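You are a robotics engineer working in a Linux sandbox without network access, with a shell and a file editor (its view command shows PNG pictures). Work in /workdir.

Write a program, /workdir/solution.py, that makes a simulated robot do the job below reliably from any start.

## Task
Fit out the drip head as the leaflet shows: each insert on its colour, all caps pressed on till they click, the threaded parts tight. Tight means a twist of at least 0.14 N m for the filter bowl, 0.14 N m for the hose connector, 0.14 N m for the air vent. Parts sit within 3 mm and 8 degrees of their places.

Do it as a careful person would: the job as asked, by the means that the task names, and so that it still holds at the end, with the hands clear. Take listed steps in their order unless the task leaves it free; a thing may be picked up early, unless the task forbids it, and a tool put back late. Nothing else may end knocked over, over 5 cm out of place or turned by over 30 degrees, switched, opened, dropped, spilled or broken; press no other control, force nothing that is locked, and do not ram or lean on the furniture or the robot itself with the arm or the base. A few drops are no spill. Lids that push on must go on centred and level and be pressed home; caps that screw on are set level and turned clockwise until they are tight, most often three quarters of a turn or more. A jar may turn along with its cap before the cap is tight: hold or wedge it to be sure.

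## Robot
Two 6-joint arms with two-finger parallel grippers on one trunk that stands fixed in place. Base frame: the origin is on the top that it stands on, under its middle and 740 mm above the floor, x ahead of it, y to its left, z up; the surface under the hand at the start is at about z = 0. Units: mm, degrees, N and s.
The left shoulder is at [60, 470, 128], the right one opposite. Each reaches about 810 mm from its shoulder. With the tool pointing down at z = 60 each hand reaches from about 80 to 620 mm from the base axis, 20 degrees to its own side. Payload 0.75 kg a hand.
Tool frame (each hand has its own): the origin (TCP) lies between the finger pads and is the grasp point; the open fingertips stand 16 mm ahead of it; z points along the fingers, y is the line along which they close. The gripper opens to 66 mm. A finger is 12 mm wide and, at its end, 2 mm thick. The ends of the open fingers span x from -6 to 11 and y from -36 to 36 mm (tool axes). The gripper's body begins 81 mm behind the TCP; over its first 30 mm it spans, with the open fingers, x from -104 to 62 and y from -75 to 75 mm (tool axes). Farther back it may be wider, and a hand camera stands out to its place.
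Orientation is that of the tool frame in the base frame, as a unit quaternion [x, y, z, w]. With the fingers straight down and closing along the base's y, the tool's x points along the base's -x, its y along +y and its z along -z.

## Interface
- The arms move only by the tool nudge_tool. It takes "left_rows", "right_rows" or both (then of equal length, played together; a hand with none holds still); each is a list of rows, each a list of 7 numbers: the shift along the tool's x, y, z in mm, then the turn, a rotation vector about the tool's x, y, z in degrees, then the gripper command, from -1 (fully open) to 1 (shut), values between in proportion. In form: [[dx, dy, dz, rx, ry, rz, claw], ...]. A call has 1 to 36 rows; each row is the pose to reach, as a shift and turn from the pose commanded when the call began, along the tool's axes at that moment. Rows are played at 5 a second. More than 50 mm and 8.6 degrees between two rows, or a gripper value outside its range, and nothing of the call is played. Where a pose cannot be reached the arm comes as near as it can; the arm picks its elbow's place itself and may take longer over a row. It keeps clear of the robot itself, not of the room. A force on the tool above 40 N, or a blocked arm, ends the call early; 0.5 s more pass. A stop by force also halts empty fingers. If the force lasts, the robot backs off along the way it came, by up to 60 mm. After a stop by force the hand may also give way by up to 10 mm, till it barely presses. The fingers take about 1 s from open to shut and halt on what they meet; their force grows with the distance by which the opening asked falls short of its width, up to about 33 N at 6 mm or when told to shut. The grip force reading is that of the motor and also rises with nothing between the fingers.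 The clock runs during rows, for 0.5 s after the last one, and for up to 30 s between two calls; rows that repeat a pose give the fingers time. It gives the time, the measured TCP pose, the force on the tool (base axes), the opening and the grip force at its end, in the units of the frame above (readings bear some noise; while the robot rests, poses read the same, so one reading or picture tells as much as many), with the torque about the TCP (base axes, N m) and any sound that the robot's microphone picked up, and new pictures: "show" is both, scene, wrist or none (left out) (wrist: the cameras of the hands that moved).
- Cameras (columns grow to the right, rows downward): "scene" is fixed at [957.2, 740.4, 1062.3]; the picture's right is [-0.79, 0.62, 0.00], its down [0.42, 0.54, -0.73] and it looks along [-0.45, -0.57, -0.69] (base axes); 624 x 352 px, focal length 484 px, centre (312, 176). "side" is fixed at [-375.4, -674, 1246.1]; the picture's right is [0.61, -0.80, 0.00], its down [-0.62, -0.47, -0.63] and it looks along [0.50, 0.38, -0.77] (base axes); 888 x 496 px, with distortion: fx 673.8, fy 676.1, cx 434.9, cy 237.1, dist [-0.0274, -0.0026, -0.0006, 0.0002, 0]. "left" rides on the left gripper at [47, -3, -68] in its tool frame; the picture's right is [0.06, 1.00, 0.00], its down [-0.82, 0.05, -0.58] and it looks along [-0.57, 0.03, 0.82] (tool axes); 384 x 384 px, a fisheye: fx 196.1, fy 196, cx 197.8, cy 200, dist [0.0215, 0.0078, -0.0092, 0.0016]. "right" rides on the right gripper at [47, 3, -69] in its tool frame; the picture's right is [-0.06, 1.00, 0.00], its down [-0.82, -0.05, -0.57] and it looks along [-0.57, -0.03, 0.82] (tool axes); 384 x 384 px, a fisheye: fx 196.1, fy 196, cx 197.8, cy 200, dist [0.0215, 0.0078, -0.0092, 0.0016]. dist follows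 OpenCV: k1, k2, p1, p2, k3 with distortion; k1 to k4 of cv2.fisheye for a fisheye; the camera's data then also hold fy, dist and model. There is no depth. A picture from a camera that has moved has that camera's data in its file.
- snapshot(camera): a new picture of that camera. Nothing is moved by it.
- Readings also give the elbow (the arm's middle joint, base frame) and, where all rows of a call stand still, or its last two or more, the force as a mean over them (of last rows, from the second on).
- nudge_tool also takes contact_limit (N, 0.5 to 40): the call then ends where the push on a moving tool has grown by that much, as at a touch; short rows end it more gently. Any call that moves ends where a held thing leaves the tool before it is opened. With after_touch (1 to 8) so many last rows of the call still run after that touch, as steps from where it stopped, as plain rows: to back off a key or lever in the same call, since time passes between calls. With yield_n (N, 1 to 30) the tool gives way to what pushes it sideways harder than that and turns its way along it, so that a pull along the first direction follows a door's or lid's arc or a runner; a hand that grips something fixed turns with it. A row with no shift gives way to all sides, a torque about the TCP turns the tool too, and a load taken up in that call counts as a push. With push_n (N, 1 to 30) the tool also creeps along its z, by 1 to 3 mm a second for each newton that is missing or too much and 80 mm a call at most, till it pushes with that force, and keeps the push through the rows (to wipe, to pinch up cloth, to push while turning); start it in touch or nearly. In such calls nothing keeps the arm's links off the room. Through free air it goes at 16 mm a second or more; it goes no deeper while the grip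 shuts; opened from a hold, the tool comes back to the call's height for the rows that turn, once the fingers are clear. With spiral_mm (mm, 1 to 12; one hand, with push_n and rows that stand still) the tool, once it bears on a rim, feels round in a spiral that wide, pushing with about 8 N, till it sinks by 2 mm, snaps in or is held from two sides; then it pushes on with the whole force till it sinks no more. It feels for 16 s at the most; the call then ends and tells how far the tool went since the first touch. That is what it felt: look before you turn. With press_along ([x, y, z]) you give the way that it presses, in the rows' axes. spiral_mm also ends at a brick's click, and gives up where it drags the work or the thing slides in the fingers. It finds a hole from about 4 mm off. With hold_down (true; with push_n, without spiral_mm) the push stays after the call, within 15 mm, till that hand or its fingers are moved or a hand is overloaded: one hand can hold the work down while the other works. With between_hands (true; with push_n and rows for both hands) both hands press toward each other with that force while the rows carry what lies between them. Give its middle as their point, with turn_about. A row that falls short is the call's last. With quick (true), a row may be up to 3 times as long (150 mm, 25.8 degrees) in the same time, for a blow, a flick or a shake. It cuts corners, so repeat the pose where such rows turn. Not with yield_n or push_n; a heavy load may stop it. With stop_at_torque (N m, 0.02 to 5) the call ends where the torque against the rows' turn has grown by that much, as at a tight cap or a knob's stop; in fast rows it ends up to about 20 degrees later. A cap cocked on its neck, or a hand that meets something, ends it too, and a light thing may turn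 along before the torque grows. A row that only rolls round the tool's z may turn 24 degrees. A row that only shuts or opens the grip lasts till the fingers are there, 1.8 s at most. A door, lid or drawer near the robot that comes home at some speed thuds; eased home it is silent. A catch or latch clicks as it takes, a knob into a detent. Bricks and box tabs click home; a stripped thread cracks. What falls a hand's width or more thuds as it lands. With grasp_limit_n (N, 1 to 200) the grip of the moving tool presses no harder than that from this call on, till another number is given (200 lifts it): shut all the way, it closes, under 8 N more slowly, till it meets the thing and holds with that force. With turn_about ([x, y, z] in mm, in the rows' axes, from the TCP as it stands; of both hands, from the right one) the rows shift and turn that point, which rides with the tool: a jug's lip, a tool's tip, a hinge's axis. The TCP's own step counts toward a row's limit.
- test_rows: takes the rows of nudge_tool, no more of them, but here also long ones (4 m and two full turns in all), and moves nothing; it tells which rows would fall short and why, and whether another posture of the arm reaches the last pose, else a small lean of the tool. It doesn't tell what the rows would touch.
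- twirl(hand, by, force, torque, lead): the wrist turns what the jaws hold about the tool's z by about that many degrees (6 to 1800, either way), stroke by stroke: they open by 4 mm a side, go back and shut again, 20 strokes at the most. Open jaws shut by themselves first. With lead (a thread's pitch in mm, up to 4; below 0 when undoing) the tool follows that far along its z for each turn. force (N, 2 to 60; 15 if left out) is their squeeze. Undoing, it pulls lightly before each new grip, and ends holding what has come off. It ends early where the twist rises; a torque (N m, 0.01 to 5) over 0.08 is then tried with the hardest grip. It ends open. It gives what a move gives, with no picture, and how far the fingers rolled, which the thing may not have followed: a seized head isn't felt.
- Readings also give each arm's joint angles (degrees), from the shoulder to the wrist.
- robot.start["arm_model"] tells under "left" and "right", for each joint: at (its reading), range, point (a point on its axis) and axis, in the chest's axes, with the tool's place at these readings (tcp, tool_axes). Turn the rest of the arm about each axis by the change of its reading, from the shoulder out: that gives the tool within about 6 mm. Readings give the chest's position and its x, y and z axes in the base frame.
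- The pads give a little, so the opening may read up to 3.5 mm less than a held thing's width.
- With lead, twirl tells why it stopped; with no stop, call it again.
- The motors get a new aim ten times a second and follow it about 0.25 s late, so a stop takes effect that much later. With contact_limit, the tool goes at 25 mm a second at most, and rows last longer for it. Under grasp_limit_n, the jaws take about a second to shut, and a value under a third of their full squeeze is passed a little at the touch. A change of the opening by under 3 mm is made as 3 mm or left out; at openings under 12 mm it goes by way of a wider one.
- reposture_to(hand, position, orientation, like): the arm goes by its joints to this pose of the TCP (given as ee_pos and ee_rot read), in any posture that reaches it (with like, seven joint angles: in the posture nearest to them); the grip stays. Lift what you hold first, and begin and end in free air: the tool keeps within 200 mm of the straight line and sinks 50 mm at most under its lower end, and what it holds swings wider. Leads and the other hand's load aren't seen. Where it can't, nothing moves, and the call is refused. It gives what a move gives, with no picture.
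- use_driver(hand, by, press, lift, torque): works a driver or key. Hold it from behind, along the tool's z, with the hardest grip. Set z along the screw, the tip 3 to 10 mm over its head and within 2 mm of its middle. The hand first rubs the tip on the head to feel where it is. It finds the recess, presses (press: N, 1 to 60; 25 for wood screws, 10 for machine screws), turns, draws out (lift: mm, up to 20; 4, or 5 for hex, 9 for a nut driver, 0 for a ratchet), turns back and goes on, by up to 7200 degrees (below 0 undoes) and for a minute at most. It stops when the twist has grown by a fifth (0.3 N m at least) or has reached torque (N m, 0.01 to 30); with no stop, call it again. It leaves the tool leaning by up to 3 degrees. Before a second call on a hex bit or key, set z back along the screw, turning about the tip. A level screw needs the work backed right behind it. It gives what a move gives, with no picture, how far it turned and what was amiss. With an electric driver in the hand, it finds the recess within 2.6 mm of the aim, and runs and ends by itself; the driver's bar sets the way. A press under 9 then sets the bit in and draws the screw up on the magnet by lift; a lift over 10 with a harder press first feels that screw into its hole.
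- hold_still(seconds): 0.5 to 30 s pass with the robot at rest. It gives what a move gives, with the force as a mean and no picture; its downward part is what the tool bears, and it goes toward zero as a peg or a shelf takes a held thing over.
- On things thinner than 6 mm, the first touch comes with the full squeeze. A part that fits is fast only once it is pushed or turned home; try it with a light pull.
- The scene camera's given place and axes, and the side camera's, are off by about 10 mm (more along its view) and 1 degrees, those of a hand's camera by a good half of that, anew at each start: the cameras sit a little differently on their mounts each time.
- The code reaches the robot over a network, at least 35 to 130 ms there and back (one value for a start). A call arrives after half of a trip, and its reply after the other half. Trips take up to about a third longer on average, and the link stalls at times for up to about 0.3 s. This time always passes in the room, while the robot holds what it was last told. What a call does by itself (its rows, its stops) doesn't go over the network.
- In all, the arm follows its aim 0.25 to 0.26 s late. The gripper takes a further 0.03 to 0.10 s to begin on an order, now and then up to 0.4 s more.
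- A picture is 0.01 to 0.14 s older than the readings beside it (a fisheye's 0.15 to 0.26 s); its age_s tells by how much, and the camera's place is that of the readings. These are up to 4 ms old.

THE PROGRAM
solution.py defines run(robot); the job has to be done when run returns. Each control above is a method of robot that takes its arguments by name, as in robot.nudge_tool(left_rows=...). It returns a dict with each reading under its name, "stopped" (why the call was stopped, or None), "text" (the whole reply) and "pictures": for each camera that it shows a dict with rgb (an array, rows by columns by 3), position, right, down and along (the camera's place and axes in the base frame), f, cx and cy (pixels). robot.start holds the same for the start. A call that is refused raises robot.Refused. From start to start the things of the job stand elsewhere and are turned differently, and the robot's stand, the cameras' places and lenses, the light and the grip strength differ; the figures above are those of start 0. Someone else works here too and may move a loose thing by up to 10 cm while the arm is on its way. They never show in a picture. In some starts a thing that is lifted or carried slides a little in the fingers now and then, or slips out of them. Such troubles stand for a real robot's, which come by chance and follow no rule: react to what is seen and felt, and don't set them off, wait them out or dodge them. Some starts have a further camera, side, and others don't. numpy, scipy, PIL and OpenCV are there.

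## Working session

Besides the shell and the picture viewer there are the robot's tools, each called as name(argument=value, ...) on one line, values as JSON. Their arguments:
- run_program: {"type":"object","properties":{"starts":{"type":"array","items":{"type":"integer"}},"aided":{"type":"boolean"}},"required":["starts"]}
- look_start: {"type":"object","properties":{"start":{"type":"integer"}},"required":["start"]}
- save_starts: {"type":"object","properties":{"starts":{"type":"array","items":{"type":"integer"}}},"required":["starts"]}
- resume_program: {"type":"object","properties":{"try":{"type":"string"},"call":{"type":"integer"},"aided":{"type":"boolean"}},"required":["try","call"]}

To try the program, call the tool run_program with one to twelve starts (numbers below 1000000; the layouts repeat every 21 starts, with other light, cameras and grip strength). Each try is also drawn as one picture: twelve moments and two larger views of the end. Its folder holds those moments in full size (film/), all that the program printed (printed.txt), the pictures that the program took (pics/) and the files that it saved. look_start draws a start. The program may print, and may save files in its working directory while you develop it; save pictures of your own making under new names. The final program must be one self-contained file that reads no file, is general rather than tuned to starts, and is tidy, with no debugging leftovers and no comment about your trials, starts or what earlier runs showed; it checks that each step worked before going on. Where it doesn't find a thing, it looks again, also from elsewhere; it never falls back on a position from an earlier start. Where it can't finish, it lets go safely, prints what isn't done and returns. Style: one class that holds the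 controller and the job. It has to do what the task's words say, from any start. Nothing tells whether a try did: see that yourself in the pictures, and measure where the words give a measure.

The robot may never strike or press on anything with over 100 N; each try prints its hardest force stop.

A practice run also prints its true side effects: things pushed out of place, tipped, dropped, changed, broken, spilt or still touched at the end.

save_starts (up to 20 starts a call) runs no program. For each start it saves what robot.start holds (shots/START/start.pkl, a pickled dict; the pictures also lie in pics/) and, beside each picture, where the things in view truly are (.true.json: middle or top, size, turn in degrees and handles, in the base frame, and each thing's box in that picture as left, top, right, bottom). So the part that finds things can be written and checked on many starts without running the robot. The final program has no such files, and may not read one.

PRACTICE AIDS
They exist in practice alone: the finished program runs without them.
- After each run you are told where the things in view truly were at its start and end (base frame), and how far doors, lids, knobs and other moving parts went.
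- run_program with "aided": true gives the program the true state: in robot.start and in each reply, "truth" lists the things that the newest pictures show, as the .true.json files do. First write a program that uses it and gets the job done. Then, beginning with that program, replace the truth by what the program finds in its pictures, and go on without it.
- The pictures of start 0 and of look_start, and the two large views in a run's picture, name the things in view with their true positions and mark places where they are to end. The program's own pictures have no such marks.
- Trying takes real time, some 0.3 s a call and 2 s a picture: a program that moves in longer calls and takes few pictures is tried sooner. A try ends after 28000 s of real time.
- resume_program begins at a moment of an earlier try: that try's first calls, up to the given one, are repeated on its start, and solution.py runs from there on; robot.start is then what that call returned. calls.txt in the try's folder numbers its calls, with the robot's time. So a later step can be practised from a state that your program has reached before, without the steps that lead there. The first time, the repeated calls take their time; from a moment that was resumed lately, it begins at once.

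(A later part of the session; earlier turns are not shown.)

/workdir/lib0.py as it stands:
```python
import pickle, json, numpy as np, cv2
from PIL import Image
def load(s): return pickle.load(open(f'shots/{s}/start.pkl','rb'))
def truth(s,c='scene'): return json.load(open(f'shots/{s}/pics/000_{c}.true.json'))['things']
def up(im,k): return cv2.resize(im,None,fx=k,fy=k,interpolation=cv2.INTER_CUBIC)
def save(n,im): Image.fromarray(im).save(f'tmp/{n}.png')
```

```bash
cd /workdir && cat src/e_parts.py src/f_plan.py
```

```text
    # ------------------------------------------------------------------ finding the parts

    def head_masks(self, view):
        """The pixels of the head's coloured rings and fitted parts, and those of the whole head."""
        rings, whole = np.zeros((2, *view.free.shape), bool)
        for x, y, *cylinder in self.head_solids():
            mask = whole if cylinder[3] in ("grey", "thread") else rings
            mask |= silhouette(view, self.head @ pose((x, y, 0)), [cylinder])
        for corners in HEAD_BOXES:
            whole |= shadow(view, carry(self.head, np.stack(np.meshgrid(*np.transpose(corners)), -1).reshape(-1, 3)))
        return grown(rings, 3), grown(rings | whole, 4)

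    def boxes(self):
        """The flat-topped things on the table, each with the frame in which it is given."""
        return ([(self.head, box) for box in (*HEAD_BOXES, BOARD) if self.head is not None]
                + [(self.rack, RACK_PLATE)] * (self.rack is not None))

    def floor_at(self, spot):
        """The height of what lies under this spot."""
        return max([0.0] + [box[1][2] for frame, box in self.boxes() if box_gap(frame, box, (*spot[:2], 0)) < 0])

    def spot_rack(self, view):
        """Notes the rack's pose if the view shows its pattern of dark holes in wooden collars."""
        grid = level_grid(view, 22, 2.0, 120)
        pixels = pixels_of(view, grid)
        light = cv2.GaussianBlur(np.log(sample(view.image[..., 1], pixels) + 20), (0, 0), 0.6)
        wooden = sample(view.tints["wood"] * view.free, pixels)
        ring = [(round(4.4 * np.cos(a)), round(4.4 * np.sin(a))) for a in np.arange(8) * np.pi / 4]
        holes = np.min([np.roll(light, at, (0, 1)) * np.roll(wooden, at, (0, 1)) for at in ring], 0) - light
        holes = cv2.dilate(np.clip(holes / 0.25, 0, 1), np.ones((2, 2), np.uint8)) + 0.1 * np.clip(holes, 0, 1)
        support, rack = best_placement(grid, [(x, y, holes) for x, y, *_ in RACK_COLLARS], range(0, 180, 2))
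        if support > 4.6:
            self.rack = rack

    def survey(self, hand, turned=0):
        """Looks over this hand's side of the table and round the head."""
        side = np.sign(SHOULDER[hand][1])
        points = [SHOULDER[hand] * (1, 1, 0) + reach * axis_turn(2, -side * (angle + turned))[:, 0] for angle, reach in
                  ((28, 450), (4, 450), (2, 290), (4, 165), (50, 160), (92, 200), (86, 400), (64, 420), (55, 290), (28, 300))]
        points += [carry(self.head, (105, y, 0)) for y in ((-110, 0) if side < 0 else (220, 100))]
        for point in points:
            view = self.look_at(hand, point, 240 - turned, side * turned)
            if view:
                self.take_stock(view)

    def take_stock(self, view):
        """Adds what a view shows to the list of loose parts and to the map; gives the parts that it showed."""
        self.spot_rack(view)
        rings, head = self.head_masks(view)
        eye, shown = view.camera[:3, 3], []
        for seen in self.spot_parts(view, rings, head):
            gaps = [np.linalg.norm((middle(seen) - middle(part))[:2]) / (1 if part.kind == seen.kind else 0.6)
                    for part in self.parts]
            weight = seen.score ** 2 * (200 / seen.distance) ** 2 * ((eye - middle(seen))[2] / seen.distance) ** 2
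            if gaps and min(gaps) < 22:
                part = self.parts[int(np.argmin(gaps))]
            else:
                part = Record(kind=seen.kind, votes=0.0, quality=0.0, failures=0)
                self.parts.append(part)
            if part.kind != seen.kind:
                part.votes -= weight
                if part.votes > 0:
                    continue
                part.kind, part.votes, part.quality = seen.kind, 0.0, 0.0
            part.votes = min(part.votes + weight, 1.5)
            if weight > 0.7 * part.quality:
                part.pose, part.quality = seen.pose, weight
            shown.append(part)
        plain = (view.free > 0) & ~head
        for part in self.parts:
            area = silhouette(view, part.pose, SHAPES[part.kind])
            ray = middle(part) - eye
            if (not among(part, shown) and angle_between(ray, -UP) < 45 and area.any()
                    and plain[grown(area, 3)].all() and view.tints["wood"][area].mean() > 0.8):
                part.votes -= 0.6 * (200 / np.linalg.norm(ray)) ** 2
        self.parts = [part for part in self.parts if part.votes > 0]
        self.map_table(view)
        return shown

    def map_table(self, view):
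        wood = cv2.erode((view.tints["wood"] * view.free).astype(np.float32), np.ones((3, 3), np.uint8))
        self.wood_seen |= ((sample(wood, pixels_of(view, self.cells)) > 0.9)
                           & (angle_between(self.cells - view.camera[:3, 3], -UP) < 58))

    def raise_walls(self):
        """Takes all that is not the table's top for a wall: a leaning one ahead, like the leaflet, an upright one beside."""
        cells = self.cells
        table = self.wood_seen | (box_gap(self.head, BOARD, cells) < 10)
        for x, y, radius in ([(*c[:2], c[2] + 35) for c in STANDS]
                             + [(*middle(p)[:2], GRIPS[p.kind][1] / 2 + 10) for p in self.parts if p.votes > 0.3]):
            table |= np.hypot(cells[..., 0] - x, cells[..., 1] - y) < radius
        table = cv2.morphologyEx(table.astype(np.uint8), cv2.MORPH_OPEN, np.ones((7, 7), np.uint8))
        labels = cv2.connectedComponents(table, connectivity=4)[1]
        table = labels == labels[tuple(((self.head[:3, 3] - MAP_CORNER) / MAP_CELL).astype(int)[:2])]
        wall = cv2.morphologyEx((~table & (cells[..., 0] > 60)).astype(np.uint8), cv2.MORPH_OPEN, np.ones((13, 13), np.uint8))
        inside, outside = (cv2.distanceTransform(m, cv2.DIST_L2, 5) * MAP_CELL for m in (wall, 1 - wall))
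        self.walls, self.table = outside - inside, table

    def spot_parts(self, view, rings, head):
        """The loose parts that this view shows, each with the resting pose that best explains its patch of colour."""
        hidden, found = grown(view.free == 0, 1), []
        for tint, kinds in KINDS_BY_TINT.items():
            mask = view.tints[tint] & (view.free > 0) & ~(head | grown(view.tints["blue"], 2) if tint == "grey" else rings)
            mask = cv2.morphologyEx(mask.astype(np.uint8), cv2.MORPH_OPEN, np.ones((3, 3), np.uint8))
            for contour in cv2.findContours(mask, cv2.RETR_EXTERNAL, cv2.CHAIN_APPROX_NONE)[0]:
                patch = cv2.drawContours(np.zeros_like(mask), [contour], 0, 1, -1) > 0
                if not 20 < patch.sum() < 30000 or (patch & hidden).any():
                    continue
                around = grown(patch, 6) & ~grown(patch, 3) & ~head & ~hidden
                if around.any() and view.tints["wood"][around].mean() < 0.45:
                    continue
                if tint == "grey":
                    dark = np.percentile(view.image[..., 1][patch], 40) < 0.72 * np.median(view.image[..., 1][grown(patch, 9) & ~patch])
                    kinds = ("blank", "bowl") if dark else ("cap",)
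                part = self.explain(view, patch, kinds)
                if part and part.score > 0.5:
                    found.append(part)
        return found

    def explain(self, view, patch, kinds):
        """The part and resting pose whose outline overlaps the patch best."""
        centre, area, best = np.argwhere(patch).mean(0)[::-1], patch.sum(), None
        rough = on_level(view, centre, 15)
        if np.linalg.norm(rough - view.camera[:3, 3]) > 450 or angle_between(rough - view.camera[:3, 3], -UP) > 52:
            return None
        for kind in kinds:
            for tip, heading in [(0, 0)] + [(90, heading) for heading in range(0, 180, 15)]:
                shape, spot = SHAPES[kind] if tip else TINTED.get(kind, SHAPES[kind]), rough
                for _ in range(3):
                    body = resting(kind, spot, self.floor_at(spot), tip, heading)
                    tinted = carry(body, (0, 0, (shape[0][1] + shape[-1][2]) / 2))
                    spot = spot + on_level(view, centre, tinted[2]) - tinted
                drawn = silhouette(view, body, shape)
                common = np.count_nonzero(drawn & patch)
                score = common / (np.count_nonzero(drawn) + area - common) - 0.08 * (tip > 0)
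                if best is None or score > best.score:
                    best = Record(kind=kind, pose=body, score=score, distance=np.linalg.norm(spot - view.camera[:3, 3]))
        return best

    def sight_part(self, view, kind, body, spread, reaches, axes=np.eye(3)):
        """Fits a part's outline in the picture, from a pose in the base frame; None if it is not there.

        The spread is how far that pose may be off, along and about the given axes.
        """
        solids = placed(SHAPES[kind])
        colours = np.array([c[5] for c in solids] + ["none"])

        def edges(body, reach):
            eye = np.linalg.inv(body)[:3, 3]
            points, tangents, _ = edge_points(eye, solids, spacing=1.3)
            pixels, normals = image_normals(view.lens, body, points, tangents)
            sides = [cast(eye, unproject(view.lens, pixels + s * normals) @ body[:3, :3], solids) for s in (0.3, -0.3)]
            contrasts = np.subtract(*(sample(view.image, pixels + s * (reach + 0.5) * normals) for s in (1, -1)))
            keep = ((colours[sides[0][1]] != colours[sides[1][1]]) & (sample(view.beyond_hand, pixels) > 0.99)
                    & (np.abs(np.sum(unit(points - eye) * tangents, 1)) < 0.985))
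            return points[keep], pixels[keep], normals[keep], contrasts[keep]

        pivot = pose((0, 0, GRIPS[kind][0]), body[:3, :3].T @ axes)
        fit = track(view, np.linalg.inv(view.camera) @ body, edges, spread, reaches, pivot)
        fit.pose = view.camera @ fit.pose
        return fit if fit.count >= 15 and fit.share > 0.4 else None

    # ------------------------------------------------------------------ planning

    def clearance(self, tools, opening, ignored=None, carried=None):
        """For each tool pose, the room between the hand (with what it carries) and the nearest obstacle."""
        points, room = hand_points(opening)
        if carried is not None:
            points, room = np.vstack([points, carried[:3, 3]]), np.r_[room, GRIPS[ignored.kind][1] / 2]
        points = np.einsum("nij,pj->npi", tools[:, :3, :3], points) + tools[:, None, :3, 3]
        solids = list(STANDS)
        for part in self.parts:
            if part is not ignored:
                length, radius = SHAPES[part.kind][-1][2], max(c[0] for c in SHAPES[part.kind])
                if abs(part.pose[2, 2]) > 0.7:
                    solids.append((*middle(part)[:2], radius, 0, middle(part)[2] + length / 2 + 8 * (part.kind == "cap")))
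                else:
                    solids += [(x, y, radius + 1, 0, z + radius) for x, y, z in carry(part.pose, np.outer((0.1, 0.5, 0.9), length * UP))]
        gaps = [points[..., 2] + 5 * (room == 0)]
        if self.head is not None:
            solids += [(*carry(self.head, (x, y, 0))[:2], radius, 0, z1) for x, y, radius, _, z1, _ in self.head_solids()]
        if self.rack is not None:
            solids += [(*carry(self.rack, (x, y, 0))[:2], *rest) for x, y, *rest in RACK_COLLARS]
        gaps += [box_gap(frame, box, points) for frame, box in self.boxes()]
        if self.walls is not None:
            cells = np.clip((points - MAP_CORNER)[..., :2] / MAP_CELL, 0, np.subtract(MAP_SIZE, 1))
            lean = np.radians(np.where(np.abs(points[..., 1]) < SHOULDER["left"][1], 25, 0))
            gaps.append(sample(self.walls, cells[..., ::-1]) * np.cos(lean) + points[..., 2] * np.sin(lean) - 5)
        low, high = points.min((0, 1)), points.max((0, 1))
        for x, y, radius, _, top in solids:
            if np.all(np.maximum(low - (x, y, top), (x, y, 0) - high) < (radius + 60, radius + 60, 60)):
                beside, above = np.hypot(points[..., 0] - x, points[..., 1] - y) - radius, points[..., 2] - top
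                gaps.append(np.where((beside > 0) & (above > 0), np.hypot(beside, above), np.maximum(beside, above)))
        return (np.min(gaps, 0) - room).min(1)

    def best_tool(self, hand, part, bodies, hold, opening, rise=50):
        """The cost and pose of the best tool that has the part, at one of these poses, in this hold."""
        tools = np.concatenate([spun(body, np.arange(0, 360, 10.0)) for body in bodies]) @ np.linalg.inv(hold)
        tools = tools[(np.abs(tools[:, 2, 1]) < 0.2) & (tools[:, 2, 2] < -0.5)]
        margin = np.minimum(joint_margin(hand, tools), joint_margin(hand, shifted(tools, rise * UP)))
        tools, margin = tools[margin > 5], margin[margin > 5]
        if not len(tools):
            return np.inf, None
        joints, room = inverse(hand, tools), self.clearance(tools, opening, part)
        cost = (np.where(room < 1, np.inf, 0.25 * np.maximum(8 - room, 0) ** 2) + 0.01 * np.maximum(25 - margin, 0) ** 2
                + np.abs(joints[:, 5]) / 120 + np.abs(joints[:, 3]) / 40
                + 1.5 * part.failures * self.chance.random(len(tools)))
        return cost.min(), tools[cost.argmin()]

    def plan_move(self, part, start, goal, slants, hands=HANDS):
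        """The best hand, hold and tool poses to take a part from one pose to an upright one; None if there is none."""
        bodies, width, best = [start], GRIPS[part.kind][1], None
        if part.kind in (*INSERTS, "screen") and abs(start[2, 2]) < 0.7:
            bodies.append(start @ pose(SHAPES[part.kind][-1][2] * UP, axis_turn(1, 180)))
        for hand in hands:
            for slant in slants:
                hold = nominal_hold(part.kind, slant)
                placing, place = self.best_tool(hand, part, [goal], hold, width + 7, 55)
                for spare, extra in ((16, 0), (9, 2)) if placing < np.inf else ():
                    picking, pick = self.best_tool(hand, part, bodies, hold, width + spare)
                    cost = picking + placing + extra + abs(slant) / 12
                    if cost < (best.cost if best else np.inf):
                        best = Record(cost=cost, hand=hand, hold=hold, pick=pick, place=place, goal=goal,
                                      opening=min(width + spare, FULL_OPENING))
                    if picking < 2:
                        break
        return best

    def plan(self, part, seat):
        """The move that takes a part to its seat or, where no hand can do that, to a free spot from which one can."""
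        level = (0,) if part.kind in THREADED else (0, 12, 24, -12)
        upright = part.pose[2, 2] > 0.7
        direct = self.plan_move(part, part.pose, seat, level) if upright else None
        if direct and direct.cost < 12:
            return direct
        options = [direct] if direct else []
        for spot in self.free_spots(part, seat):
            rest = resting(part.kind, spot)
            first = self.plan_move(part, part.pose, rest, (0, 15, 30, 42, -15, -30) if upright else (45, -45, 52, -38))
            second = first and self.plan_move(part, rest, seat, level)
            if second:
                first.cost += second.cost + 6
                options.append(first)
            if len(options) > 3:
                break
        if not options:
            raise self.Setback(f"there is no safe way to move the {part.kind} part")
        return min(options, key=lambda move: move.cost)

    def free_spots(self, part, seat, count=14):
        """Roomy spots on the table, the handiest first."""
        taken = ~self.table | np.any([box_gap(frame, box, self.cells) < 0 for frame, box in self.boxes()], 0)
        for x, y, radius in [c[:3] for c in STANDS] + [(*middle(p)[:2], 20) for p in self.parts if p is not part]:
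            taken |= np.hypot(self.cells[..., 0] - x, self.cells[..., 1] - y) < radius
        room = cv2.distanceTransform((~taken).astype(np.uint8), cv2.DIST_L2, 5) * MAP_CELL
        detour = sum(np.linalg.norm(self.cells - end, axis=-1) for end in (middle(part), seat[:3, 3]))
        merit, spots = np.where(room > 40, np.minimum(room, 80) - detour / 12, -np.inf), []
        while len(spots) < count and merit.max() > -np.inf:
            spots.append(self.cells[np.unravel_index(merit.argmax(), MAP_SIZE)])
            merit[np.linalg.norm(self.cells - spots[-1], axis=-1) < 60] = -np.inf
        return spots
```

```bash
cd /workdir && cat src/g_hands.py src/h_job.py && cat dev.py && cat solution.py && cat build.sh
```

```text
    # ------------------------------------------------------------------ picking up

    def inspect(self, point, distance=190):
        """Takes stock of what lies round a point, with the nearer free hand that gets there."""
        for hand in sorted(HANDS, key=lambda hand: np.linalg.norm(SHOULDER[hand] - point)):
            for swing in (self.chance.uniform(-40, 40), 0, 70, -70):
                view = not self.arms[hand].held and self.look_at(hand, point, distance, swing)
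                if view:
                    return self.take_stock(view)
        return []

    def locate(self, view, part, reaches):
        """Measures a loose part's pose by its outline; False if the view doesn't show it."""
        lying = abs(part.pose[2, 2]) < 0.7
        fit = self.sight_part(view, part.kind, part.pose, (4, 4, 1.2, 0.01, 0.01, 10 if lying else 0.01), reaches)
        if fit is None:
            return False
        tint = next(tint for tint, kinds in KINDS_BY_TINT.items() if part.kind in kinds)
        area = silhouette(view, fit.pose, TINTED.get(part.kind, SHAPES[part.kind])) & (view.free > 0)
        if not area.any() or view.tints[tint][area].mean() < 0.3:
            return False
        part.pose, part.quality, part.votes = fit.pose, 2.0, 1.5
        return True

    def pick(self, part, move):
        """Takes a part between the fingertips and lifts it, correcting the aim on the way down."""
        hand, arm, kind, planned = move.hand, self.arms[move.hand], part.kind, part.pose
        self.park(HANDS[hand == "left"])
        arm.local = np.eye(4)
        hover = max(40, 75 - carry(move.pick, PINCH)[2])
        view = self.travel(hand, self.raised(hand, move.pick, move.pick[2, 3] + hover), move.opening, look=True)
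        part.quality = 0.0
        self.take_stock(view)
        if not (among(part, self.parts) and part.kind == kind and self.locate(view, part, (8, 6, 4, 3, 2, 2))):
            part.votes, part.quality = min(part.votes, 0.3), 0.0
            raise self.Setback(f"the {kind} part is not where it was seen")
        tool = displacement(kind, planned, part.pose) @ move.pick
        change = unstep(np.linalg.inv(move.pick) @ tool)
        if (np.linalg.norm(change[:3]) > 12 or np.linalg.norm(change[3:]) > 15 or joint_margin(hand, tool) < 2
                or self.clearance(tool[None], move.opening, part)[0] < 0):
            raise self.Setback(f"the {kind} part has to be taken another way")
        self.locate(self.go(hand, shifted(tool, 15 * UP), stride=10, look=True), part, (4, 3, 2, 2))
        tool = displacement(kind, planned, part.pose) @ move.pick
        self.descend(hand, tool)
        if np.linalg.norm(carry(self.tool(hand), PINCH) - carry(tool, PINCH)) > 4:
            raise self.Setback(f"the fingers did not get down round the {kind} part")
        body = tool @ move.hold
        self.grip(hand, 0)
        self.parts = [other for other in self.parts if other is not part]
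        arm.held, arm.hold = part, np.linalg.inv(self.tool(hand)) @ body
        arm.hold[1, 3] = 0
        self.check_grip(hand)
        self.measure_hold(self.go(hand, self.raised(hand, tool, tool[2, 3] + 45), stride=12, look=True), 1.0)

    def check_grip(self, hand):
        kind = self.arms[hand].held.kind
        if not -4.5 < self.width(hand) - GRIPS[kind][1] < 2.5:
            raise self.Setback(f"the {kind} part is not in the {hand} hand as it should be")

    def measure_hold(self, view, doubt):
        """Measures how the part sits in the fingers: about as before, unless a slip explains the picture better."""
        arm, tool = self.arms[view.hand], self.tool(view.hand)
        self.check_grip(view.hand)
        same, slipped = (self.sight_part(view, arm.held.kind, tool @ arm.hold, spread, reaches, tool[:3, :3])
                         for spread, reaches in ((doubt * np.array([1, 0.5, 0.7, 0.7, 1.5, 0.01]), (4, 3, 2, 2)),
                                                 ((2.5, 0.4, 4, 0.7, 8, 0.01), (10, 8, 6, 4, 3, 2, 2))))
        fit = slipped if slipped and slipped.count > 1.3 * (same.count if same else 0) else same
        if fit:
            arm.hold = np.linalg.inv(tool) @ fit.pose
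        return fit

    # ------------------------------------------------------------------ putting down

    def descend(self, hand, goal, stride=3.5, **options):
        """Goes down in even steps, which the joints follow best, and sideways to the goal's line at the first of them."""
        drop = self.tool(hand)[2, 3] - goal[2, 3]
        count = int(max(1, round(abs(drop) / stride)))
        reply = self.play(hand, shifted(goal, np.linspace(drop, 0, count + 1)[1:, None] * UP), **options)
        if reply["stopped"]:
            raise self.Setback(f"the {hand} hand was stopped: {reply['stopped']}")
        return reply

    def foot(self, hand):
        return (self.tool(hand) @ self.arms[hand].hold)[:3, 3]

    def holding(self, hand, body, height):
        """The tool pose that has the held part at this upright pose, with its foot at this height."""
        return shifted(body, (height - body[2, 3]) * UP) @ np.linalg.inv(self.arms[hand].hold)

    def release(self, hand):
        """Takes the push off, opens the fingers a little and rises; gives the view from there."""
        arm, tool = self.arms[hand], self.tool(hand)
        self.play(hand, [tool])
        self.grip(hand, self.width(hand) + 10)
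        arm.held = arm.hold = None
        return self.go(hand, self.raised(hand, tool, tool[2, 3] + 45), stride=10, look=True)

    def set_down(self, hand, body):
        """Stands the held part on a free spot of the table."""
        part = self.arms[hand].held
        self.measure_hold(self.travel(hand, self.holding(hand, body, 25), look=True), 0.4)
        self.descend(hand, self.holding(hand, body, -1.5))
        part.pose, part.quality = resting(part.kind, self.foot(hand)), 0.0
        view = self.release(hand)
        self.parts.append(part)
        self.take_stock(view)

    def enter(self, hand, body):
        """Lowers the held part into, or over, its place on the head; if it lands on the rim, aims afresh."""
        kind = self.arms[hand].held.kind
        entry = ENTRY[kind]
        hover = max(entry + 17, {"cap": 82, "bowl": 108}.get(kind, 0))
        view = self.travel(hand, self.holding(hand, body, hover), look=True)
        for trial in range(8):
            self.sight_head(view)
            self.measure_hold(view, 0.4 if trial == 0 else 1.0)
            aim = shifted(body, 1.2 * (trial > 1) * axis_turn(2, 150 * trial)[:, 0])
            self.descend(hand, self.holding(hand, aim, entry + 4))
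            self.descend(hand, self.holding(hand, aim, entry - 6))
            if self.foot(hand)[2] < entry - 3:
                return
            view = self.go(hand, self.holding(hand, body, hover), stride=6, look=True)
        raise self.Setback(f"the {kind} part would not go into its place")

    def press(self, hand, body, force):
        """Pushes the held part straight down toward its home; tells whether a click was heard."""
        home = HOME[self.arms[hand].held.kind]
        goal = self.holding(hand, body, home)
        reply = self.play(hand, [goal] * 5, push=np.linspace(0, force, 5))
        return "snap" in str(reply.get("heard"))

    def install(self, hand, body):
        part = self.arms[hand].held
        self.enter(hand, body)
        if part.kind in THREADED:
            self.screw(hand, body)
        else:
            self.descend(hand, self.holding(hand, body, HOME[part.kind]))
            if part.kind in ("cap", "blank"):
                if not any(self.press(hand, body, force) for force in (12, 22, 28)):
                    raise self.Setback(f"the {part.kind} part did not click")
        part.seat = carry(np.linalg.inv(self.head), body[:3, 3])
        self.fitted.append(part)
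        return self.release(hand)

    # ------------------------------------------------------------------ the job

    def get_ready(self):
        for hand in HANDS:
            self.measure_mount(self.view(hand, self.robot.start))
        self.find_head()
        for hand in HANDS:
            self.calibrate_arm(hand)
        for hand in HANDS[::-1]:
            self.survey(hand)
        self.raise_walls()

    def choose(self, kind):
        """The loose part of this kind that is surest to be there."""
        for turned in (12, -12, 24, None):
            known = [part for part in self.parts if part.kind == kind and self.on_table(part)]
            for part in sorted(known, key=lambda part: part.failures - min(part.votes, 0.6) - (part.pose[2, 2] > 0.7)):
                if part.quality < 0.25 and among(part, self.parts):
                    if not among(part, self.inspect(middle(part))):
                        self.parts = [other for other in self.parts if other is not part]
                if among(part, self.parts) and part.kind == kind:
                    return part
            if turned is not None:
                for hand in HANDS[::-1]:
                    self.survey(hand, turned)
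        raise self.Setback(f"no {kind} part was found")

    def on_table(self, part):
        cell = np.clip((middle(part) - MAP_CORNER)[:2] / MAP_CELL, 0, np.subtract(MAP_SIZE, 1)).round().astype(int)
        return grown(self.table, 5)[tuple(cell)]

    def fit(self, kind, spot):
        """Brings one part to its seat on the head."""
        seat, part = self.head @ pose((*spot, HOME[kind])), None
        for attempt in range(10):
            try:
                if part is None or not among(part, self.parts) or part.kind != kind or part.quality < 0.25:
                    part = self.choose(kind)
                move = self.plan(part, seat)
                self.pick(part, move)
                if move.goal is seat:
                    return self.install(move.hand, move.place @ move.hold)
                self.set_down(move.hand, move.place @ move.hold)
            except self.Setback as setback:
                self.recover(setback, part)
        raise self.Setback(f"the {kind} part could not be fitted")

    def recover(self, setback, part):
        if part:
            part.failures += 1
        for hand, arm in self.arms.items():
            if arm.held:
                raise setback
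            tool = self.tool(hand)
            if tool[2, 3] < 80:
                self.go(hand, self.raised(hand, tool, 90), stride=12)
"""Development harness: logs all calls, saves checkpoints."""
import pickle, time, os, traceback, copy
import numpy as np
np.set_printoptions(precision=2, suppress=True, linewidth=200)
def make(Base):
    class Dev(Base):
        def __init__(s, robot, resume=None):
            s.log = [('start', {}, robot.start, '')]; s.tag = ''; s.n = 0; s.known = {}
            super().__init__(robot)
            if resume:
                d = pickle.load(open(resume, 'rb')); s.__dict__.update(d); s.reading = robot.start
            s.truth = robot.start.get('truth'); s.t0 = time.time(); s.lf = open('log.pkl', 'wb'); pickle.dump(s.log[0], s.lf)
        def call(s, name, **k):
            r = super().call(name, **k); s.n += 1
            if 'truth' in r: s.truth = r['truth']
            st = {h: dict(offsets=a.offsets, mount=a.mount, local=a.local) for h, a in s.arms.items()}
            st['head'] = s.head; st['n'] = s.n
            pickle.dump((name, k, r, s.tag, st), s.lf); s.lf.flush()
            return r
        def checkpoint(s, name=''):
            d = {k: v for k, v in s.__dict__.items() if k not in ('robot', 'log', 'lf', 'reading')}
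            pickle.dump(d, open(f'state_{s.n}.pkl', 'wb')); s.say('checkpoint', s.n, name)
        def say(s, *a):
            with open('dev.txt', 'a') as f: print(f"[{s.n} t{s.reading['clock']:.0f}]", *a, file=f)
    return Dev
def readlog(path):
    out = []
    with open(path, 'rb') as f:
        while True:
            try: out.append(pickle.load(f))
            except (EOFError, pickle.UnpicklingError): return out
def traced(Base):
    from core import unstep, carry, middle, PINCH, angle_between, UP, HANDS
    class T(make(Base)):
        def call(s, name, **k):
            r = super().call(name, **k)
            extra = {x: r[x] for x in r if x in ('stopped', 'heard') and r[x] or 'reach' in x}
            if extra: s.say('   !', extra)
            return r
        def near(s, p, d=30):
            T = [t for t in (s.truth or []) if np.linalg.norm(np.array(t['centre'])[:2] - p[:2]) < d]
            return [(t['name'][:9], t['centre'], t['tilt'], t['foot_top_z']) for t in T]
        def plan(s, part, seat):
            m = super().plan(part, seat)
            s.say('plan', part.kind, middle(part), 'up' if part.pose[2, 2] > .7 else 'LYING', m.hand, 'slant', round(np.degrees(np.arctan2(m.hold[0, 2], -m.hold[2, 2]))), 'cost', round(m.cost, 1), 'direct' if m.goal is seat else f'RELAY {m.goal[:3,3]}')
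            return m
        def locate(s, view, part, *a, **k):
            old = part.pose; ok = super().locate(view, part, *a, **k); s.say('  locate', ok, part.pose[:3, 3], 'moved', (part.pose - old)[:3, 3]); return ok
        def measure_hold(s, view, *a):
            arm = s.arms[view.hand]; old = arm.hold; f = super().measure_hold(view, *a)
            s.say('  hold', arm.hold[:3, 3], arm.hold[:2, 2], 'd', (arm.hold - old)[:3, 3], f and (f.count, round(float(f.share), 2)), 'w', s.width(view.hand)); return f
        def sight_head(s, view, *a, **k):
            r = super().sight_head(view, *a, **k)
            if s.walls is not None: s.say('  head', r and (r.count, round(float(r.share), 2)), unstep(s.arms[view.hand].local))
            return r
        def state(s, hand, goal=None):
            arm = s.arms[hand]; P = arm.hold[:3, 3] if arm.held else PINCH; t = s.tool(hand); out = ['z %.1f' % carry(t, P)[2]]
            if goal is not None: out += ['err', carry(t, P) - carry(goal, P), 'tilt %.1f' % angle_between(t[:3, 2], goal[:3, 2])]
            return out + ['F', s.reading[hand + '_force'], 'M', s.reading[hand + '_moment']]
        def descend(s, hand, goal, *a, **k):
            r = super().descend(hand, goal, *a, **k); s.say('  desc', *s.state(hand, goal)); return r
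        def press(s, hand, body, force, *a, **k):
            r = super().press(hand, body, force, *a, **k); s.say('  press', force, r, *s.state(hand, s.holding(hand, body, body[2, 3]))); return r
        def release(s, hand, *a, **k):
            p = s.foot(hand); v = super().release(hand, *a, **k); s.say('  released', s.near(p)); return v
        def recover(s, setback, *a, **k):
            s.say('SETBACK', setback); return super().recover(setback, *a, **k)
        def fit(s, kind, spot, *a, **k):
            s.tag = kind; s.say('=====', kind, spot); r = super().fit(kind, spot, *a, **k); s.checkpoint(); return r
        def get_ready(s):
            s.tag = 'survey'; super().get_ready()
            for h, a in s.arms.items(): s.say(h, 'offs', a.offsets, (a.mount - a.given_mount)[:3, 3])
            s.say('head', unstep(s.head), [(p.kind, *middle(p).round().astype(int).tolist(), round(float(p.votes), 2)) for p in s.parts]); s.checkpoint()
    return T
import sys,os; sys.path.insert(0,'/workdir')
from core import *
import dev, traceback
START=int(os.getcwd().split('start')[-1])
class J(dev.traced(DripHeadJob)):
    def screw(s,hand,body):
        arm=s.arms[hand]; kind=arm.held.kind
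        if START==9:
            for k in range(4):
                r=s.call('twirl',hand=hand,by=360,force=20,torque=0.2,lead=3); s.say('twirl',r['text'][-700:],*s.state(hand))
                if 'twist' in r['text']: break
            return
        for stroke in range(5):
            b=s.tool(hand)@arm.hold; b=pose(np.r_[body[:2,3],b[2,3]],axis_turn(2,np.degrees(np.arctan2(b[1,0],b[0,0]))))
            for k in range(4):
                z=s.foot(hand)[2]
                P=[s.holding(hand,spun(b,-(k*28+7*i)),z-0.1*i) for i in range(1,5)]
                r=s.play(hand,P,push=4)
                s.say('  turn',stroke,k,'lag6 %.2f'%arm.lag[5],*s.state(hand,P[-1]),'w',s.width(hand))
                if abs(s.reading[hand+'_moment'][2])>.3: s.say('tight'); return
            t=s.tool(hand); s.play(hand,[t]); s.grip(hand,s.width(hand)+10,show='wrist'); s.say('   ',s.near(s.foot(hand)))
            z=s.foot(hand)[2]; s.play(hand,[s.holding(hand,spun(b,-(112-7*i)),z) for i in range(1,17)]); s.grip(hand,0)
    def enter(s,hand,body):
        kind=s.arms[hand].held.kind
        if kind not in THREADED: return super().enter(hand,body)
        view=s.travel(hand,s.holding(hand,body,108 if kind=='bowl' else 67),look=True); s.sight_head(view); s.measure_hold(view,.4)
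        for z in (54,47,43,39):
            s.descend(hand,s.holding(hand,body,z))
            if s.foot(hand)[2]>z+2.5: break
        s.snap(hand); s.say('   ',s.near(s.foot(hand)))
def run(robot):
    s=J(robot)
    STEPS=[(c,(x,y)) for x,y,c in OUTLETS if c!='dark']+[('cap',(x,y)) for x,y,c in OUTLETS if c!='dark']+[('blank',(x,y)) for x,y,c in OUTLETS if c=='dark']+[('screen',SOCKET),('bowl',SOCKET)]+list(STUDS.items())
    try:
        s.get_ready()
        for kind,spot in (STEPS[14:] if START in (9,13) else STEPS): s.fit(kind,spot)
    except Exception: s.say(traceback.format_exc())
#!/bin/sh
cd /workdir; cat src/[a-y]_*.py > core.py
```

```bash
cd /workdir && cat offline.py && cat runs/009_start9/dev.txt | cut -c1-260 | tail -80
```

```text
import os; os.environ['OPENBLAS_NUM_THREADS']='1'
import pickle,time
from core import *
from lib0 import save,up,load,truth
np.set_printoptions(precision=2,suppress=True,linewidth=200)
def job(start): return DripHeadJob(Record(start=start))
def viewof(j,h,r):
    if 'left_ee_pos' in r: j.reading=r
    return j.view(h,r)
def gam(im,k=2): return up((255*(np.clip(im,0,255)/255)**.75).astype(np.uint8),k)
def dots(v,px,k=2,col=(0,255,0)):
    for p in px: cv2.circle(v,tuple(((p+.5)*k-.5).round().astype(int)),1,col,-1)
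from dev import readlog
def pics(run,ns,k=1.5,cols=3,crop=None,name='a'):
    L=readlog(f'runs/{run}/log.pkl'); ims=[]
    for n in ns:
        e=[l for l in L[1:] if l[4]['n']==n][0]; p=list(e[2]['pictures'].values())[0]['rgb']
        if crop: p=p[crop[1]:crop[3],crop[0]:crop[2]]
        im=gam(p,k); cv2.putText(im,f'{n} {e[3]}',(4,18),0,.6,(255,255,255),2); ims.append(im)
    sheet(ims,cols,name)
def sheet(ims,cols,name='a'):
    ims=ims+[0*ims[0]]*(-len(ims)%cols)
    save(name,np.vstack([np.hstack(ims[i:i+cols]) for i in range(0,len(ims),cols)]))
def plot(series,title='',size=(420,320)):
    W,H=size; im=np.full((H,W,3),255,np.uint8)
    X=np.concatenate([np.asarray(s[0],float) for s in series]);Y=np.concatenate([np.asarray(s[1],float) for s in series])
    x0,x1,y0,y1=X.min(),X.max()+1e-9,Y.min(),Y.max()+1e-9
    f=lambda x,y:(int(45+(x-x0)/(x1-x0)*(W-60)),int(H-25-(y-y0)/(y1-y0)*(H-50)))
    for t in np.linspace(0,1,5):
        x,y=x0+t*(x1-x0),y0+t*(y1-y0)
        cv2.line(im,f(x,y0),f(x,y1),(225,)*3); cv2.line(im,f(x0,y),f(x1,y),(225,)*3)
        cv2.putText(im,f'{x:.3g}',(f(x,y0)[0]-14,H-8),0,.38,(0,0,0)); cv2.putText(im,f'{y:.3g}',(2,f(x0,y)[1]+4),0,.38,(0,0,0))
    for s,c in zip(series,[(220,0,0),(0,0,220),(0,150,0),(200,120,0),(150,0,150),(0,150,150)]*3):
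        P=[f(x,y) for x,y in zip(*s)]
        for a,b in zip(P,P[1:]): cv2.line(im,a,b,c,1,cv2.LINE_AA)
        for a in P: cv2.circle(im,a,2,c,-1)
    cv2.putText(im,title,(50,15),0,.5,(0,0,0)); return im
import glob
def restore(run,n=None):
    L=readlog(f'runs/{run}/log.pkl'); j=job(L[0][2])
    f=sorted(glob.glob(f'runs/{run}/state_*.pkl'),key=lambda s:int(s.split('_')[-1][:-4]))
    d=pickle.load(open(f[-1] if n is None else f'runs/{run}/state_{n}.pkl','rb'))
    for k in ('head','sightings'): setattr(j,k,d[k])
    for h in HANDS: j.arms[h].__dict__.update({k:v for k,v in d['arms'][h].__dict__.items() if k in('offsets','mount','finger_fits')})
    return j,L
def views(j,L,tag=None,ns=None):
    out=[]
    for l in L[1:]:
        if (tag is None or l[3]==tag) and (ns is None or l[4]['n'] in ns) and l[2].get('pictures'):
            for h in l[2]['pictures']:
                if h in HANDS: v=viewof(j,h,l[2]); v.n=l[4]['n']; v.truth=l[2].get('truth'); out.append(v)
    return out
def pix(v,P): return project(v.lens,carry(np.linalg.inv(v.camera),P))
def closeup(v,P,size=70,px=280):
    """Perspective crop around a point, world-up at the top."""
    d=unit(P-v.camera[:3,3]); r=unit(np.cross(d,UP)); u=np.cross(r,d); g=np.linspace(-size/2,size/2,px)
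    G=P+g[None,:,None]*r-g[:,None,None]*u
    return gam(cv2.remap(v.lens['rgb'],pix(v,G).astype(np.float32),None,cv2.INTER_CUBIC),1),G
left_mean force: [1.71, -0.03, 3.89]
left_moment: [-0.09, -0.13, -0.03]
left_gripper_width: 65.4
left_grasp_force: 0.1
left_joint angles: [49.1, 25.8, 0.0, 87.4, -4.3, 68.0, -175.2]
left_elbow: [180.0, 330.9, 372.0]
right_ee_pos: [293.5, -436.8, 231.8]
right_ee_rot: [-0.001, 0.999, 0.029, 0.014]
right_force: [-0.5, 0.6, 0.6]
right_mean force: [-0.13, 0.07, -0.03]
right_moment: [0.01, 0.01, -0.04]
right_gripper_width: 65.9
right_grasp_force: 0.0
right_joint angles: [5.5, -24.6, 0.0, 113.6, 3.1, 89.2, 5.3]
right_elbow: [-11.1, -477.1, 425.9]
chest position: [-0.0, 0.1, 127.9]
chest axes: [[1.0, 0.0, 0.0], [0.0, 1.0, 0.0], [0.0, 0.0, 1.0]]
fingers rolled: 123.0
strokes: 5 z 37.1 F [0.0, 1.9, 2.0] M [-0.09, -0.13, -0.03]
[106 t638]    ! {'stopped': 'the force on the tool changed by as much as was asked; the commanded pose is now the measured one'}
[106 t638] twirl moment: [-0.23, -0.18, -0.02]
left_gripper_width: 65.7
left_grasp_force: 0.0
left_joint angles: [49.6, 26.4, 0.0, 84.0, -4.9, 72.4, -174.9]
left_elbow: [181.0, 327.9, 370.0]
right_ee_pos: [293.5, -436.8, 231.8]
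right_ee_rot: [-0.001, 0.999, 0.029, 0.014]
right_force: [0.2, 0.4, 0.7]
right_moment: [0.0, -0.01, -0.02]
right_gripper_width: 65.9
right_grasp_force: 0.1
right_joint angles: [5.5, -24.6, 0.0, 113.6, 3.1, 89.2, 5.3]
right_elbow: [-11.1, -477.1, 425.9]
chest position: [-0.0, 0.1, 127.9]
chest axes: [[1.0, 0.0, 0.0], [0.0, 1.0, 0.0], [0.0, 0.0, 1.0]]
stopped: the force on the tool changed by as much as was asked; the commanded pose is now the measured one
fingers rolled: 2.0
strokes: 2 z 48.6 F [-2.1, 3.0, -2.9] M [-0.23, -0.18, -0.02]
[107 t704] twirl 
left_force: [4.2, 0.5, 5.7]
left_mean force: [3.31, 1.49, 4.72]
left_moment: [-0.29, 0.27, 0.05]
left_gripper_width: 65.2
left_grasp_force: 0.1
left_joint angles: [49.5, 28.1, 0.0, 86.0, -6.1, 69.0, -175.1]
left_elbow: [186.0, 323.0, 365.0]
right_ee_pos: [293.5, -436.8, 231.8]
right_ee_rot: [-0.001, 0.999, 0.029, 0.014]
right_force: [-0.3, 0.6, 0.6]
right_mean force: [0.08, 0.02, 0.12]
right_moment: [0.01, 0.02, -0.02]
right_gripper_width: 65.9
right_grasp_force: 0.0
right_joint angles: [5.5, -24.6, 0.0, 113.6, 3.1, 89.2, 5.3]
right_elbow: [-11.1, -477.1, 425.9]
chest position: [-0.0, 0.1, 127.9]
chest axes: [[1.0, 0.0, 0.0], [0.0, 1.0, 0.0], [0.0, 0.0, 1.0]]
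fingers rolled: 54.0
strokes: 4 z 25.9 F [4.2, 0.5, 5.7] M [-0.29, 0.27, 0.05]
[108 t731]    ! {'stopped': 'the force on the tool changed by as much as was asked; the commanded pose is now the measured one'}
[108 t731] twirl ft_moment: [-0.17, -0.26, 0.0]
left_gripper_width: 65.9
left_grasp_force: 0.1
left_joint angles: [49.7, 28.2, 0.0, 82.8, -6.0, 73.1, -174.8]
left_elbow: [186.1, 322.1, 364.2]
right_ee_pos: [293.5, -436.8, 231.8]
right_ee_rot: [-0.001, 0.999, 0.029, 0.014]
right_force: [0.2, 0.9, 0.3]
right_moment: [0.0, -0.03, 0.03]
right_gripper_width: 65.9
right_grasp_force: 0.0
right_joint angles: [5.5, -24.6, 0.0, 113.6, 3.1, 89.2, 5.3]
right_elbow: [-11.1, -477.1, 425.9]
chest position: [-0.0, 0.1, 127.9]
chest axes: [[1.0, 0.0, 0.0], [0.0, 1.0, 0.0], [0.0, 0.0, 1.0]]
stopped: the force on the tool changed by as much as was asked; the commanded pose is now the measured one
fingers rolled: 0.0
strokes: 0 z 40.4 F [-5.8, 7.7, -2.9] M [-0.17, -0.26, 0.0]
[111 t734]   released []
[111 t734] checkpoint 111 
```

```bash
cd /workdir && grep -E '^\[|^stopped|^fingers|^strokes|^heard' runs/009_start9/dev.txt | cut -c1-230 | head -90
```

```text
[43 t107] left offs [ 1.64 -0.14 -0.34 -3.81  1.07  1.61] [-2.44  1.37  1.57]
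[43 t107] right offs [ 0.13  0.39 -0.19 -1.3   0.19  0.19] [-3.52  1.49 -6.53]
[43 t107] head [331.64 -72.46   0.     0.     0.     0.37] [('cap', 517, -234, 15, 1.39), ('cap', 448, -123, 15, 1.5), ('cap', 569, -442, 15, 0.84), ('blank', 445, -245, 8, 1.49), ('blue', 407, -516, 17, 0.8), ('blank', 420, -384,
[43 t107] checkpoint 43 
[43 t107] ===== screen (0, 143.2)
[43 t107] plan screen [435.11 171.37  27.6 ] up left slant 0 cost 0.0 direct
[44 t109]   locate True [434.73 171.75   0.41] moved [-0.17  0.24  0.41]
[45 t110]   locate True [434.88 171.74   0.98] moved [ 0.15 -0.01  0.56]
[46 t112]   desc z 41.4 err [-3.34  1.88 -3.61] tilt 0.3 F [1.8, -1.0, 5.1] M [0.18, 0.23, -0.03]
[46 t112] SETBACK the fingers did not get down round the screen part
[47 t113] plan screen [434.88 171.74  28.58] up left slant 0 cost 0.4 direct
[48 t114]   locate True [435.03 171.54   0.81] moved [-0.31  0.26  0.81]
[49 t116]   locate True [434.81 172.18   0.76] moved [-0.23  0.65 -0.05]
[50 t118]   desc z 44.8 err [-1.06  1.16  0.01] tilt 0.1 F [1.9, -2.2, 6.6] M [0.2, 0.19, 0.04]
[52 t120]   hold [ 1.54  0.03 54.29] [ 0.01 -0.  ] d [-0.5   0.03 -0.96] (127, 0.74) w 27.6
[53 t123]   head (142, 0.7) [ 0.33  0.33 -0.03 -0.11  0.16  0.01]
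[53 t123]   hold [ 1.92 -0.04 54.18] [ 0.01 -0.  ] d [ 0.38 -0.06 -0.11] (119, 0.69) w 27.6
[54 t124]   desc z 66.8 err [-0.18  1.03 -3.18] tilt 0.4 F [1.8, -1.5, 5.9] M [0.34, 0.07, -0.02]
[55 t125]   desc z 56.4 err [-0.79  0.51 -3.65] tilt 0.2 F [1.6, -2.5, 5.0] M [0.28, 0.1, 0.04]
[56 t127]   desc z 38.7 err [ 0.18 -0.46 -1.27] tilt 0.1 F [4.1, -5.8, 12.1] M [0.31, 0.26, 0.05]
[59 t130]   released [('filter sc', [330.0, 72.0, 66.0], 0, [38.0, 93.0])]
[59 t130] checkpoint 59 
[59 t130] ===== bowl (0, 143.2)
[59 t130] plan bowl [468.6   97.93  33.  ] up left slant 0 cost 1.0 direct
[60 t133]   locate True [463.15  96.09  -0.78] moved [-1.59  3.07 -0.78]
[61 t135]   locate True [462.68  96.65  -0.91] moved [-0.47  0.56 -0.12]
[62 t136]   desc z 49.0 err [ 0.3  -1.7  -2.12] tilt 0.2 F [3.1, -2.9, 5.8] M [0.25, 0.16, 0.0]
[64 t139]   hold [ 2.5   0.02 59.9 ] [-0. -0.] d [-0.21  0.02 -1.49] (148, 0.82) w 46.0
[65 t142]   head (152, 0.78) [ 0.47  0.31 -0.41 -0.04  0.1   0.  ]
[65 t142]   hold [ 2.64  0.05 59.87] [-0.01 -0.  ] d [ 0.13  0.03 -0.04] (123, 0.68) w 46.0
[66 t147]   desc z 61.3 err [-0.44 -0.3   7.35] tilt 1.0 F [1.8, -2.5, 6.3] M [0.26, 0.18, 0.01]
[67 t147]     [('filter sc', [330.0, 72.0, 66.0], 0, [38.0, 93.0]), ('filter bo', [329.0, 74.0, 94.0], 1, [60.0, 128.0])]
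[68 t207] twirl ft_force: [1.2, -1.1, 1.6]
fingers rolled: 153.0
strokes: 5 z 40.7 F [1.2, -1.1, 1.6] M [-0.27, -0.22, 0.02]
[69 t264]    ! {'stopped': 'the arm has no room for the strokes'}
[69 t264] twirl : [0.89, -0.454, 0.015, -0.034]
fingers rolled: 3.0
strokes: 3
stopped: the arm has no room for the strokes z 29.5 F [1.9, -1.6, 5.3] M [0.03, 0.49, 0.04]
[70 t326] twirl 
fingers rolled: 3.0
strokes: 3 z 26.1 F [0.2, 1.8, 3.1] M [0.0, -0.04, -0.03]
[71 t387] twirl ft_force: [2.2, -2.8, 3.3]
fingers rolled: 3.0
strokes: 3 z 13.0 F [2.2, -2.8, 3.3] M [-0.35, -0.07, 0.05]
[74 t390]   released [('filter sc', [330.0, 73.0, 66.0], 0, [38.0, 93.0]), ('filter bo', [330.0, 73.0, 80.0], 0, [47.0, 113.0])]
[74 t390] checkpoint 74 
[74 t390] ===== connector (-34, 208.7)
[74 t390] plan connector [459.02 220.77  22.  ] up left slant 0 cost 0.1 direct
[75 t394]    ! {'stopped': 'stopped in row 14 (left hand): the held thing left the tool; the commanded pose is now the measured one'}
[75 t394] SETBACK the left hand was stopped: stopped in row 14 (left hand): the held thing left the tool; the commanded pose is now the measured one
[75 t394] plan connector [459.02 220.77  22.  ] up left slant 0 cost 0.8 direct
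[76 t400]   locate True [464.74 225.04   0.44] moved [2.83 0.62 0.44]
[77 t402]   locate True [465.03 225.99   0.56] moved [0.29 0.94 0.12]
[78 t403]   desc z 12.6 err [ 0.67 -0.68  0.02] tilt 0.1 F [7.5, -6.0, 1.2] M [0.17, 0.21, -0.03]
[80 t406]   hold [ 1.71 -0.1  20.34] [0.04 0.  ] d [ 0.32 -0.1  -2.49] (61, 0.86) w 29.8
[81 t410]   head (184, 0.53) [0.67 0.25 0.9  0.2  0.03 0.12]
[81 t410]   hold [ 1.82 -0.09 20.24] [0.04 0.  ] d [ 0.11  0.01 -0.1 ] (55, 0.76) w 29.8
[82 t412]   desc z 53.6 err [-1.05 -0.17 -0.39] tilt 0.2 F [2.4, -3.4, 5.3] M [0.33, 0.06, -0.01]
[83 t413]   desc z 45.9 err [-0.12 -0.14 -1.12] tilt 0.2 F [1.5, -2.1, 5.5] M [0.25, 0.13, 0.04]
[84 t414]   desc z 45.3 err [0.21 0.21 2.27] tilt 0.3 F [1.8, -7.4, 15.5] M [0.43, 0.28, 0.07]
[85 t415]   desc z 45.2 err [0.23 0.   6.17] tilt 0.3 F [-3.1, 3.8, 20.5] M [0.51, 0.23, -0.01]
[86 t415]     []
[87 t445]    ! {'stopped': 'the arm has no room for the strokes'}
[87 t445] twirl  -0.458, 0.012, -0.042]
fingers rolled: 162.0
strokes: 5
stopped: the arm has no room for the strokes z 44.7 F [0.4, 2.9, 0.2] M [-0.26, 0.03, 0.06]
[88 t485]    ! {'stopped': 'the grip shut on nothing'}
[88 t485] twirl  force: [-2.55, -3.6, 1.35]
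fingers rolled: 0.0
strokes: 0
stopped: the grip shut on nothing z 32.4 F [-2.9, -3.3, 0.8] M [0.12, 0.05, 0.06]
[89 t487]    ! {'stopped': 'the jaws are shut, and hold nothing'}
[89 t487] twirl 2.87, -3.36, 1.27]
fingers rolled: 0.0
strokes: 0
stopped: the jaws are shut, and hold nothing z 32.4 F [-2.0, -3.9, 1.6] M [0.15, -0.01, 0.08]
[90 t489]    ! {'stopped': 'the jaws are shut, and hold nothing'}
[90 t489] twirl [-2.5, -4.01, 1.49]
fingers rolled: 0.0
strokes: 0
stopped: the jaws are shut, and hold nothing z 32.3 F [-2.6, -3.9, 2.3] M [0.14, 0.0, 0.04]
[93 t492]   released []
[93 t492] checkpoint 93 
[93 t492] ===== vent (34, 208.7)
[93 t492] plan vent [156.   142.42  20.5 ] up left slant 0 cost 0.3 direct
[94 t498]   locate True [154.88 141.9   -0.97] moved [ 0.05 -0.93 -0.97]
[95 t500]   locate True [155.06 142.11  -0.47] moved [0.17 0.21 0.5 ]
```

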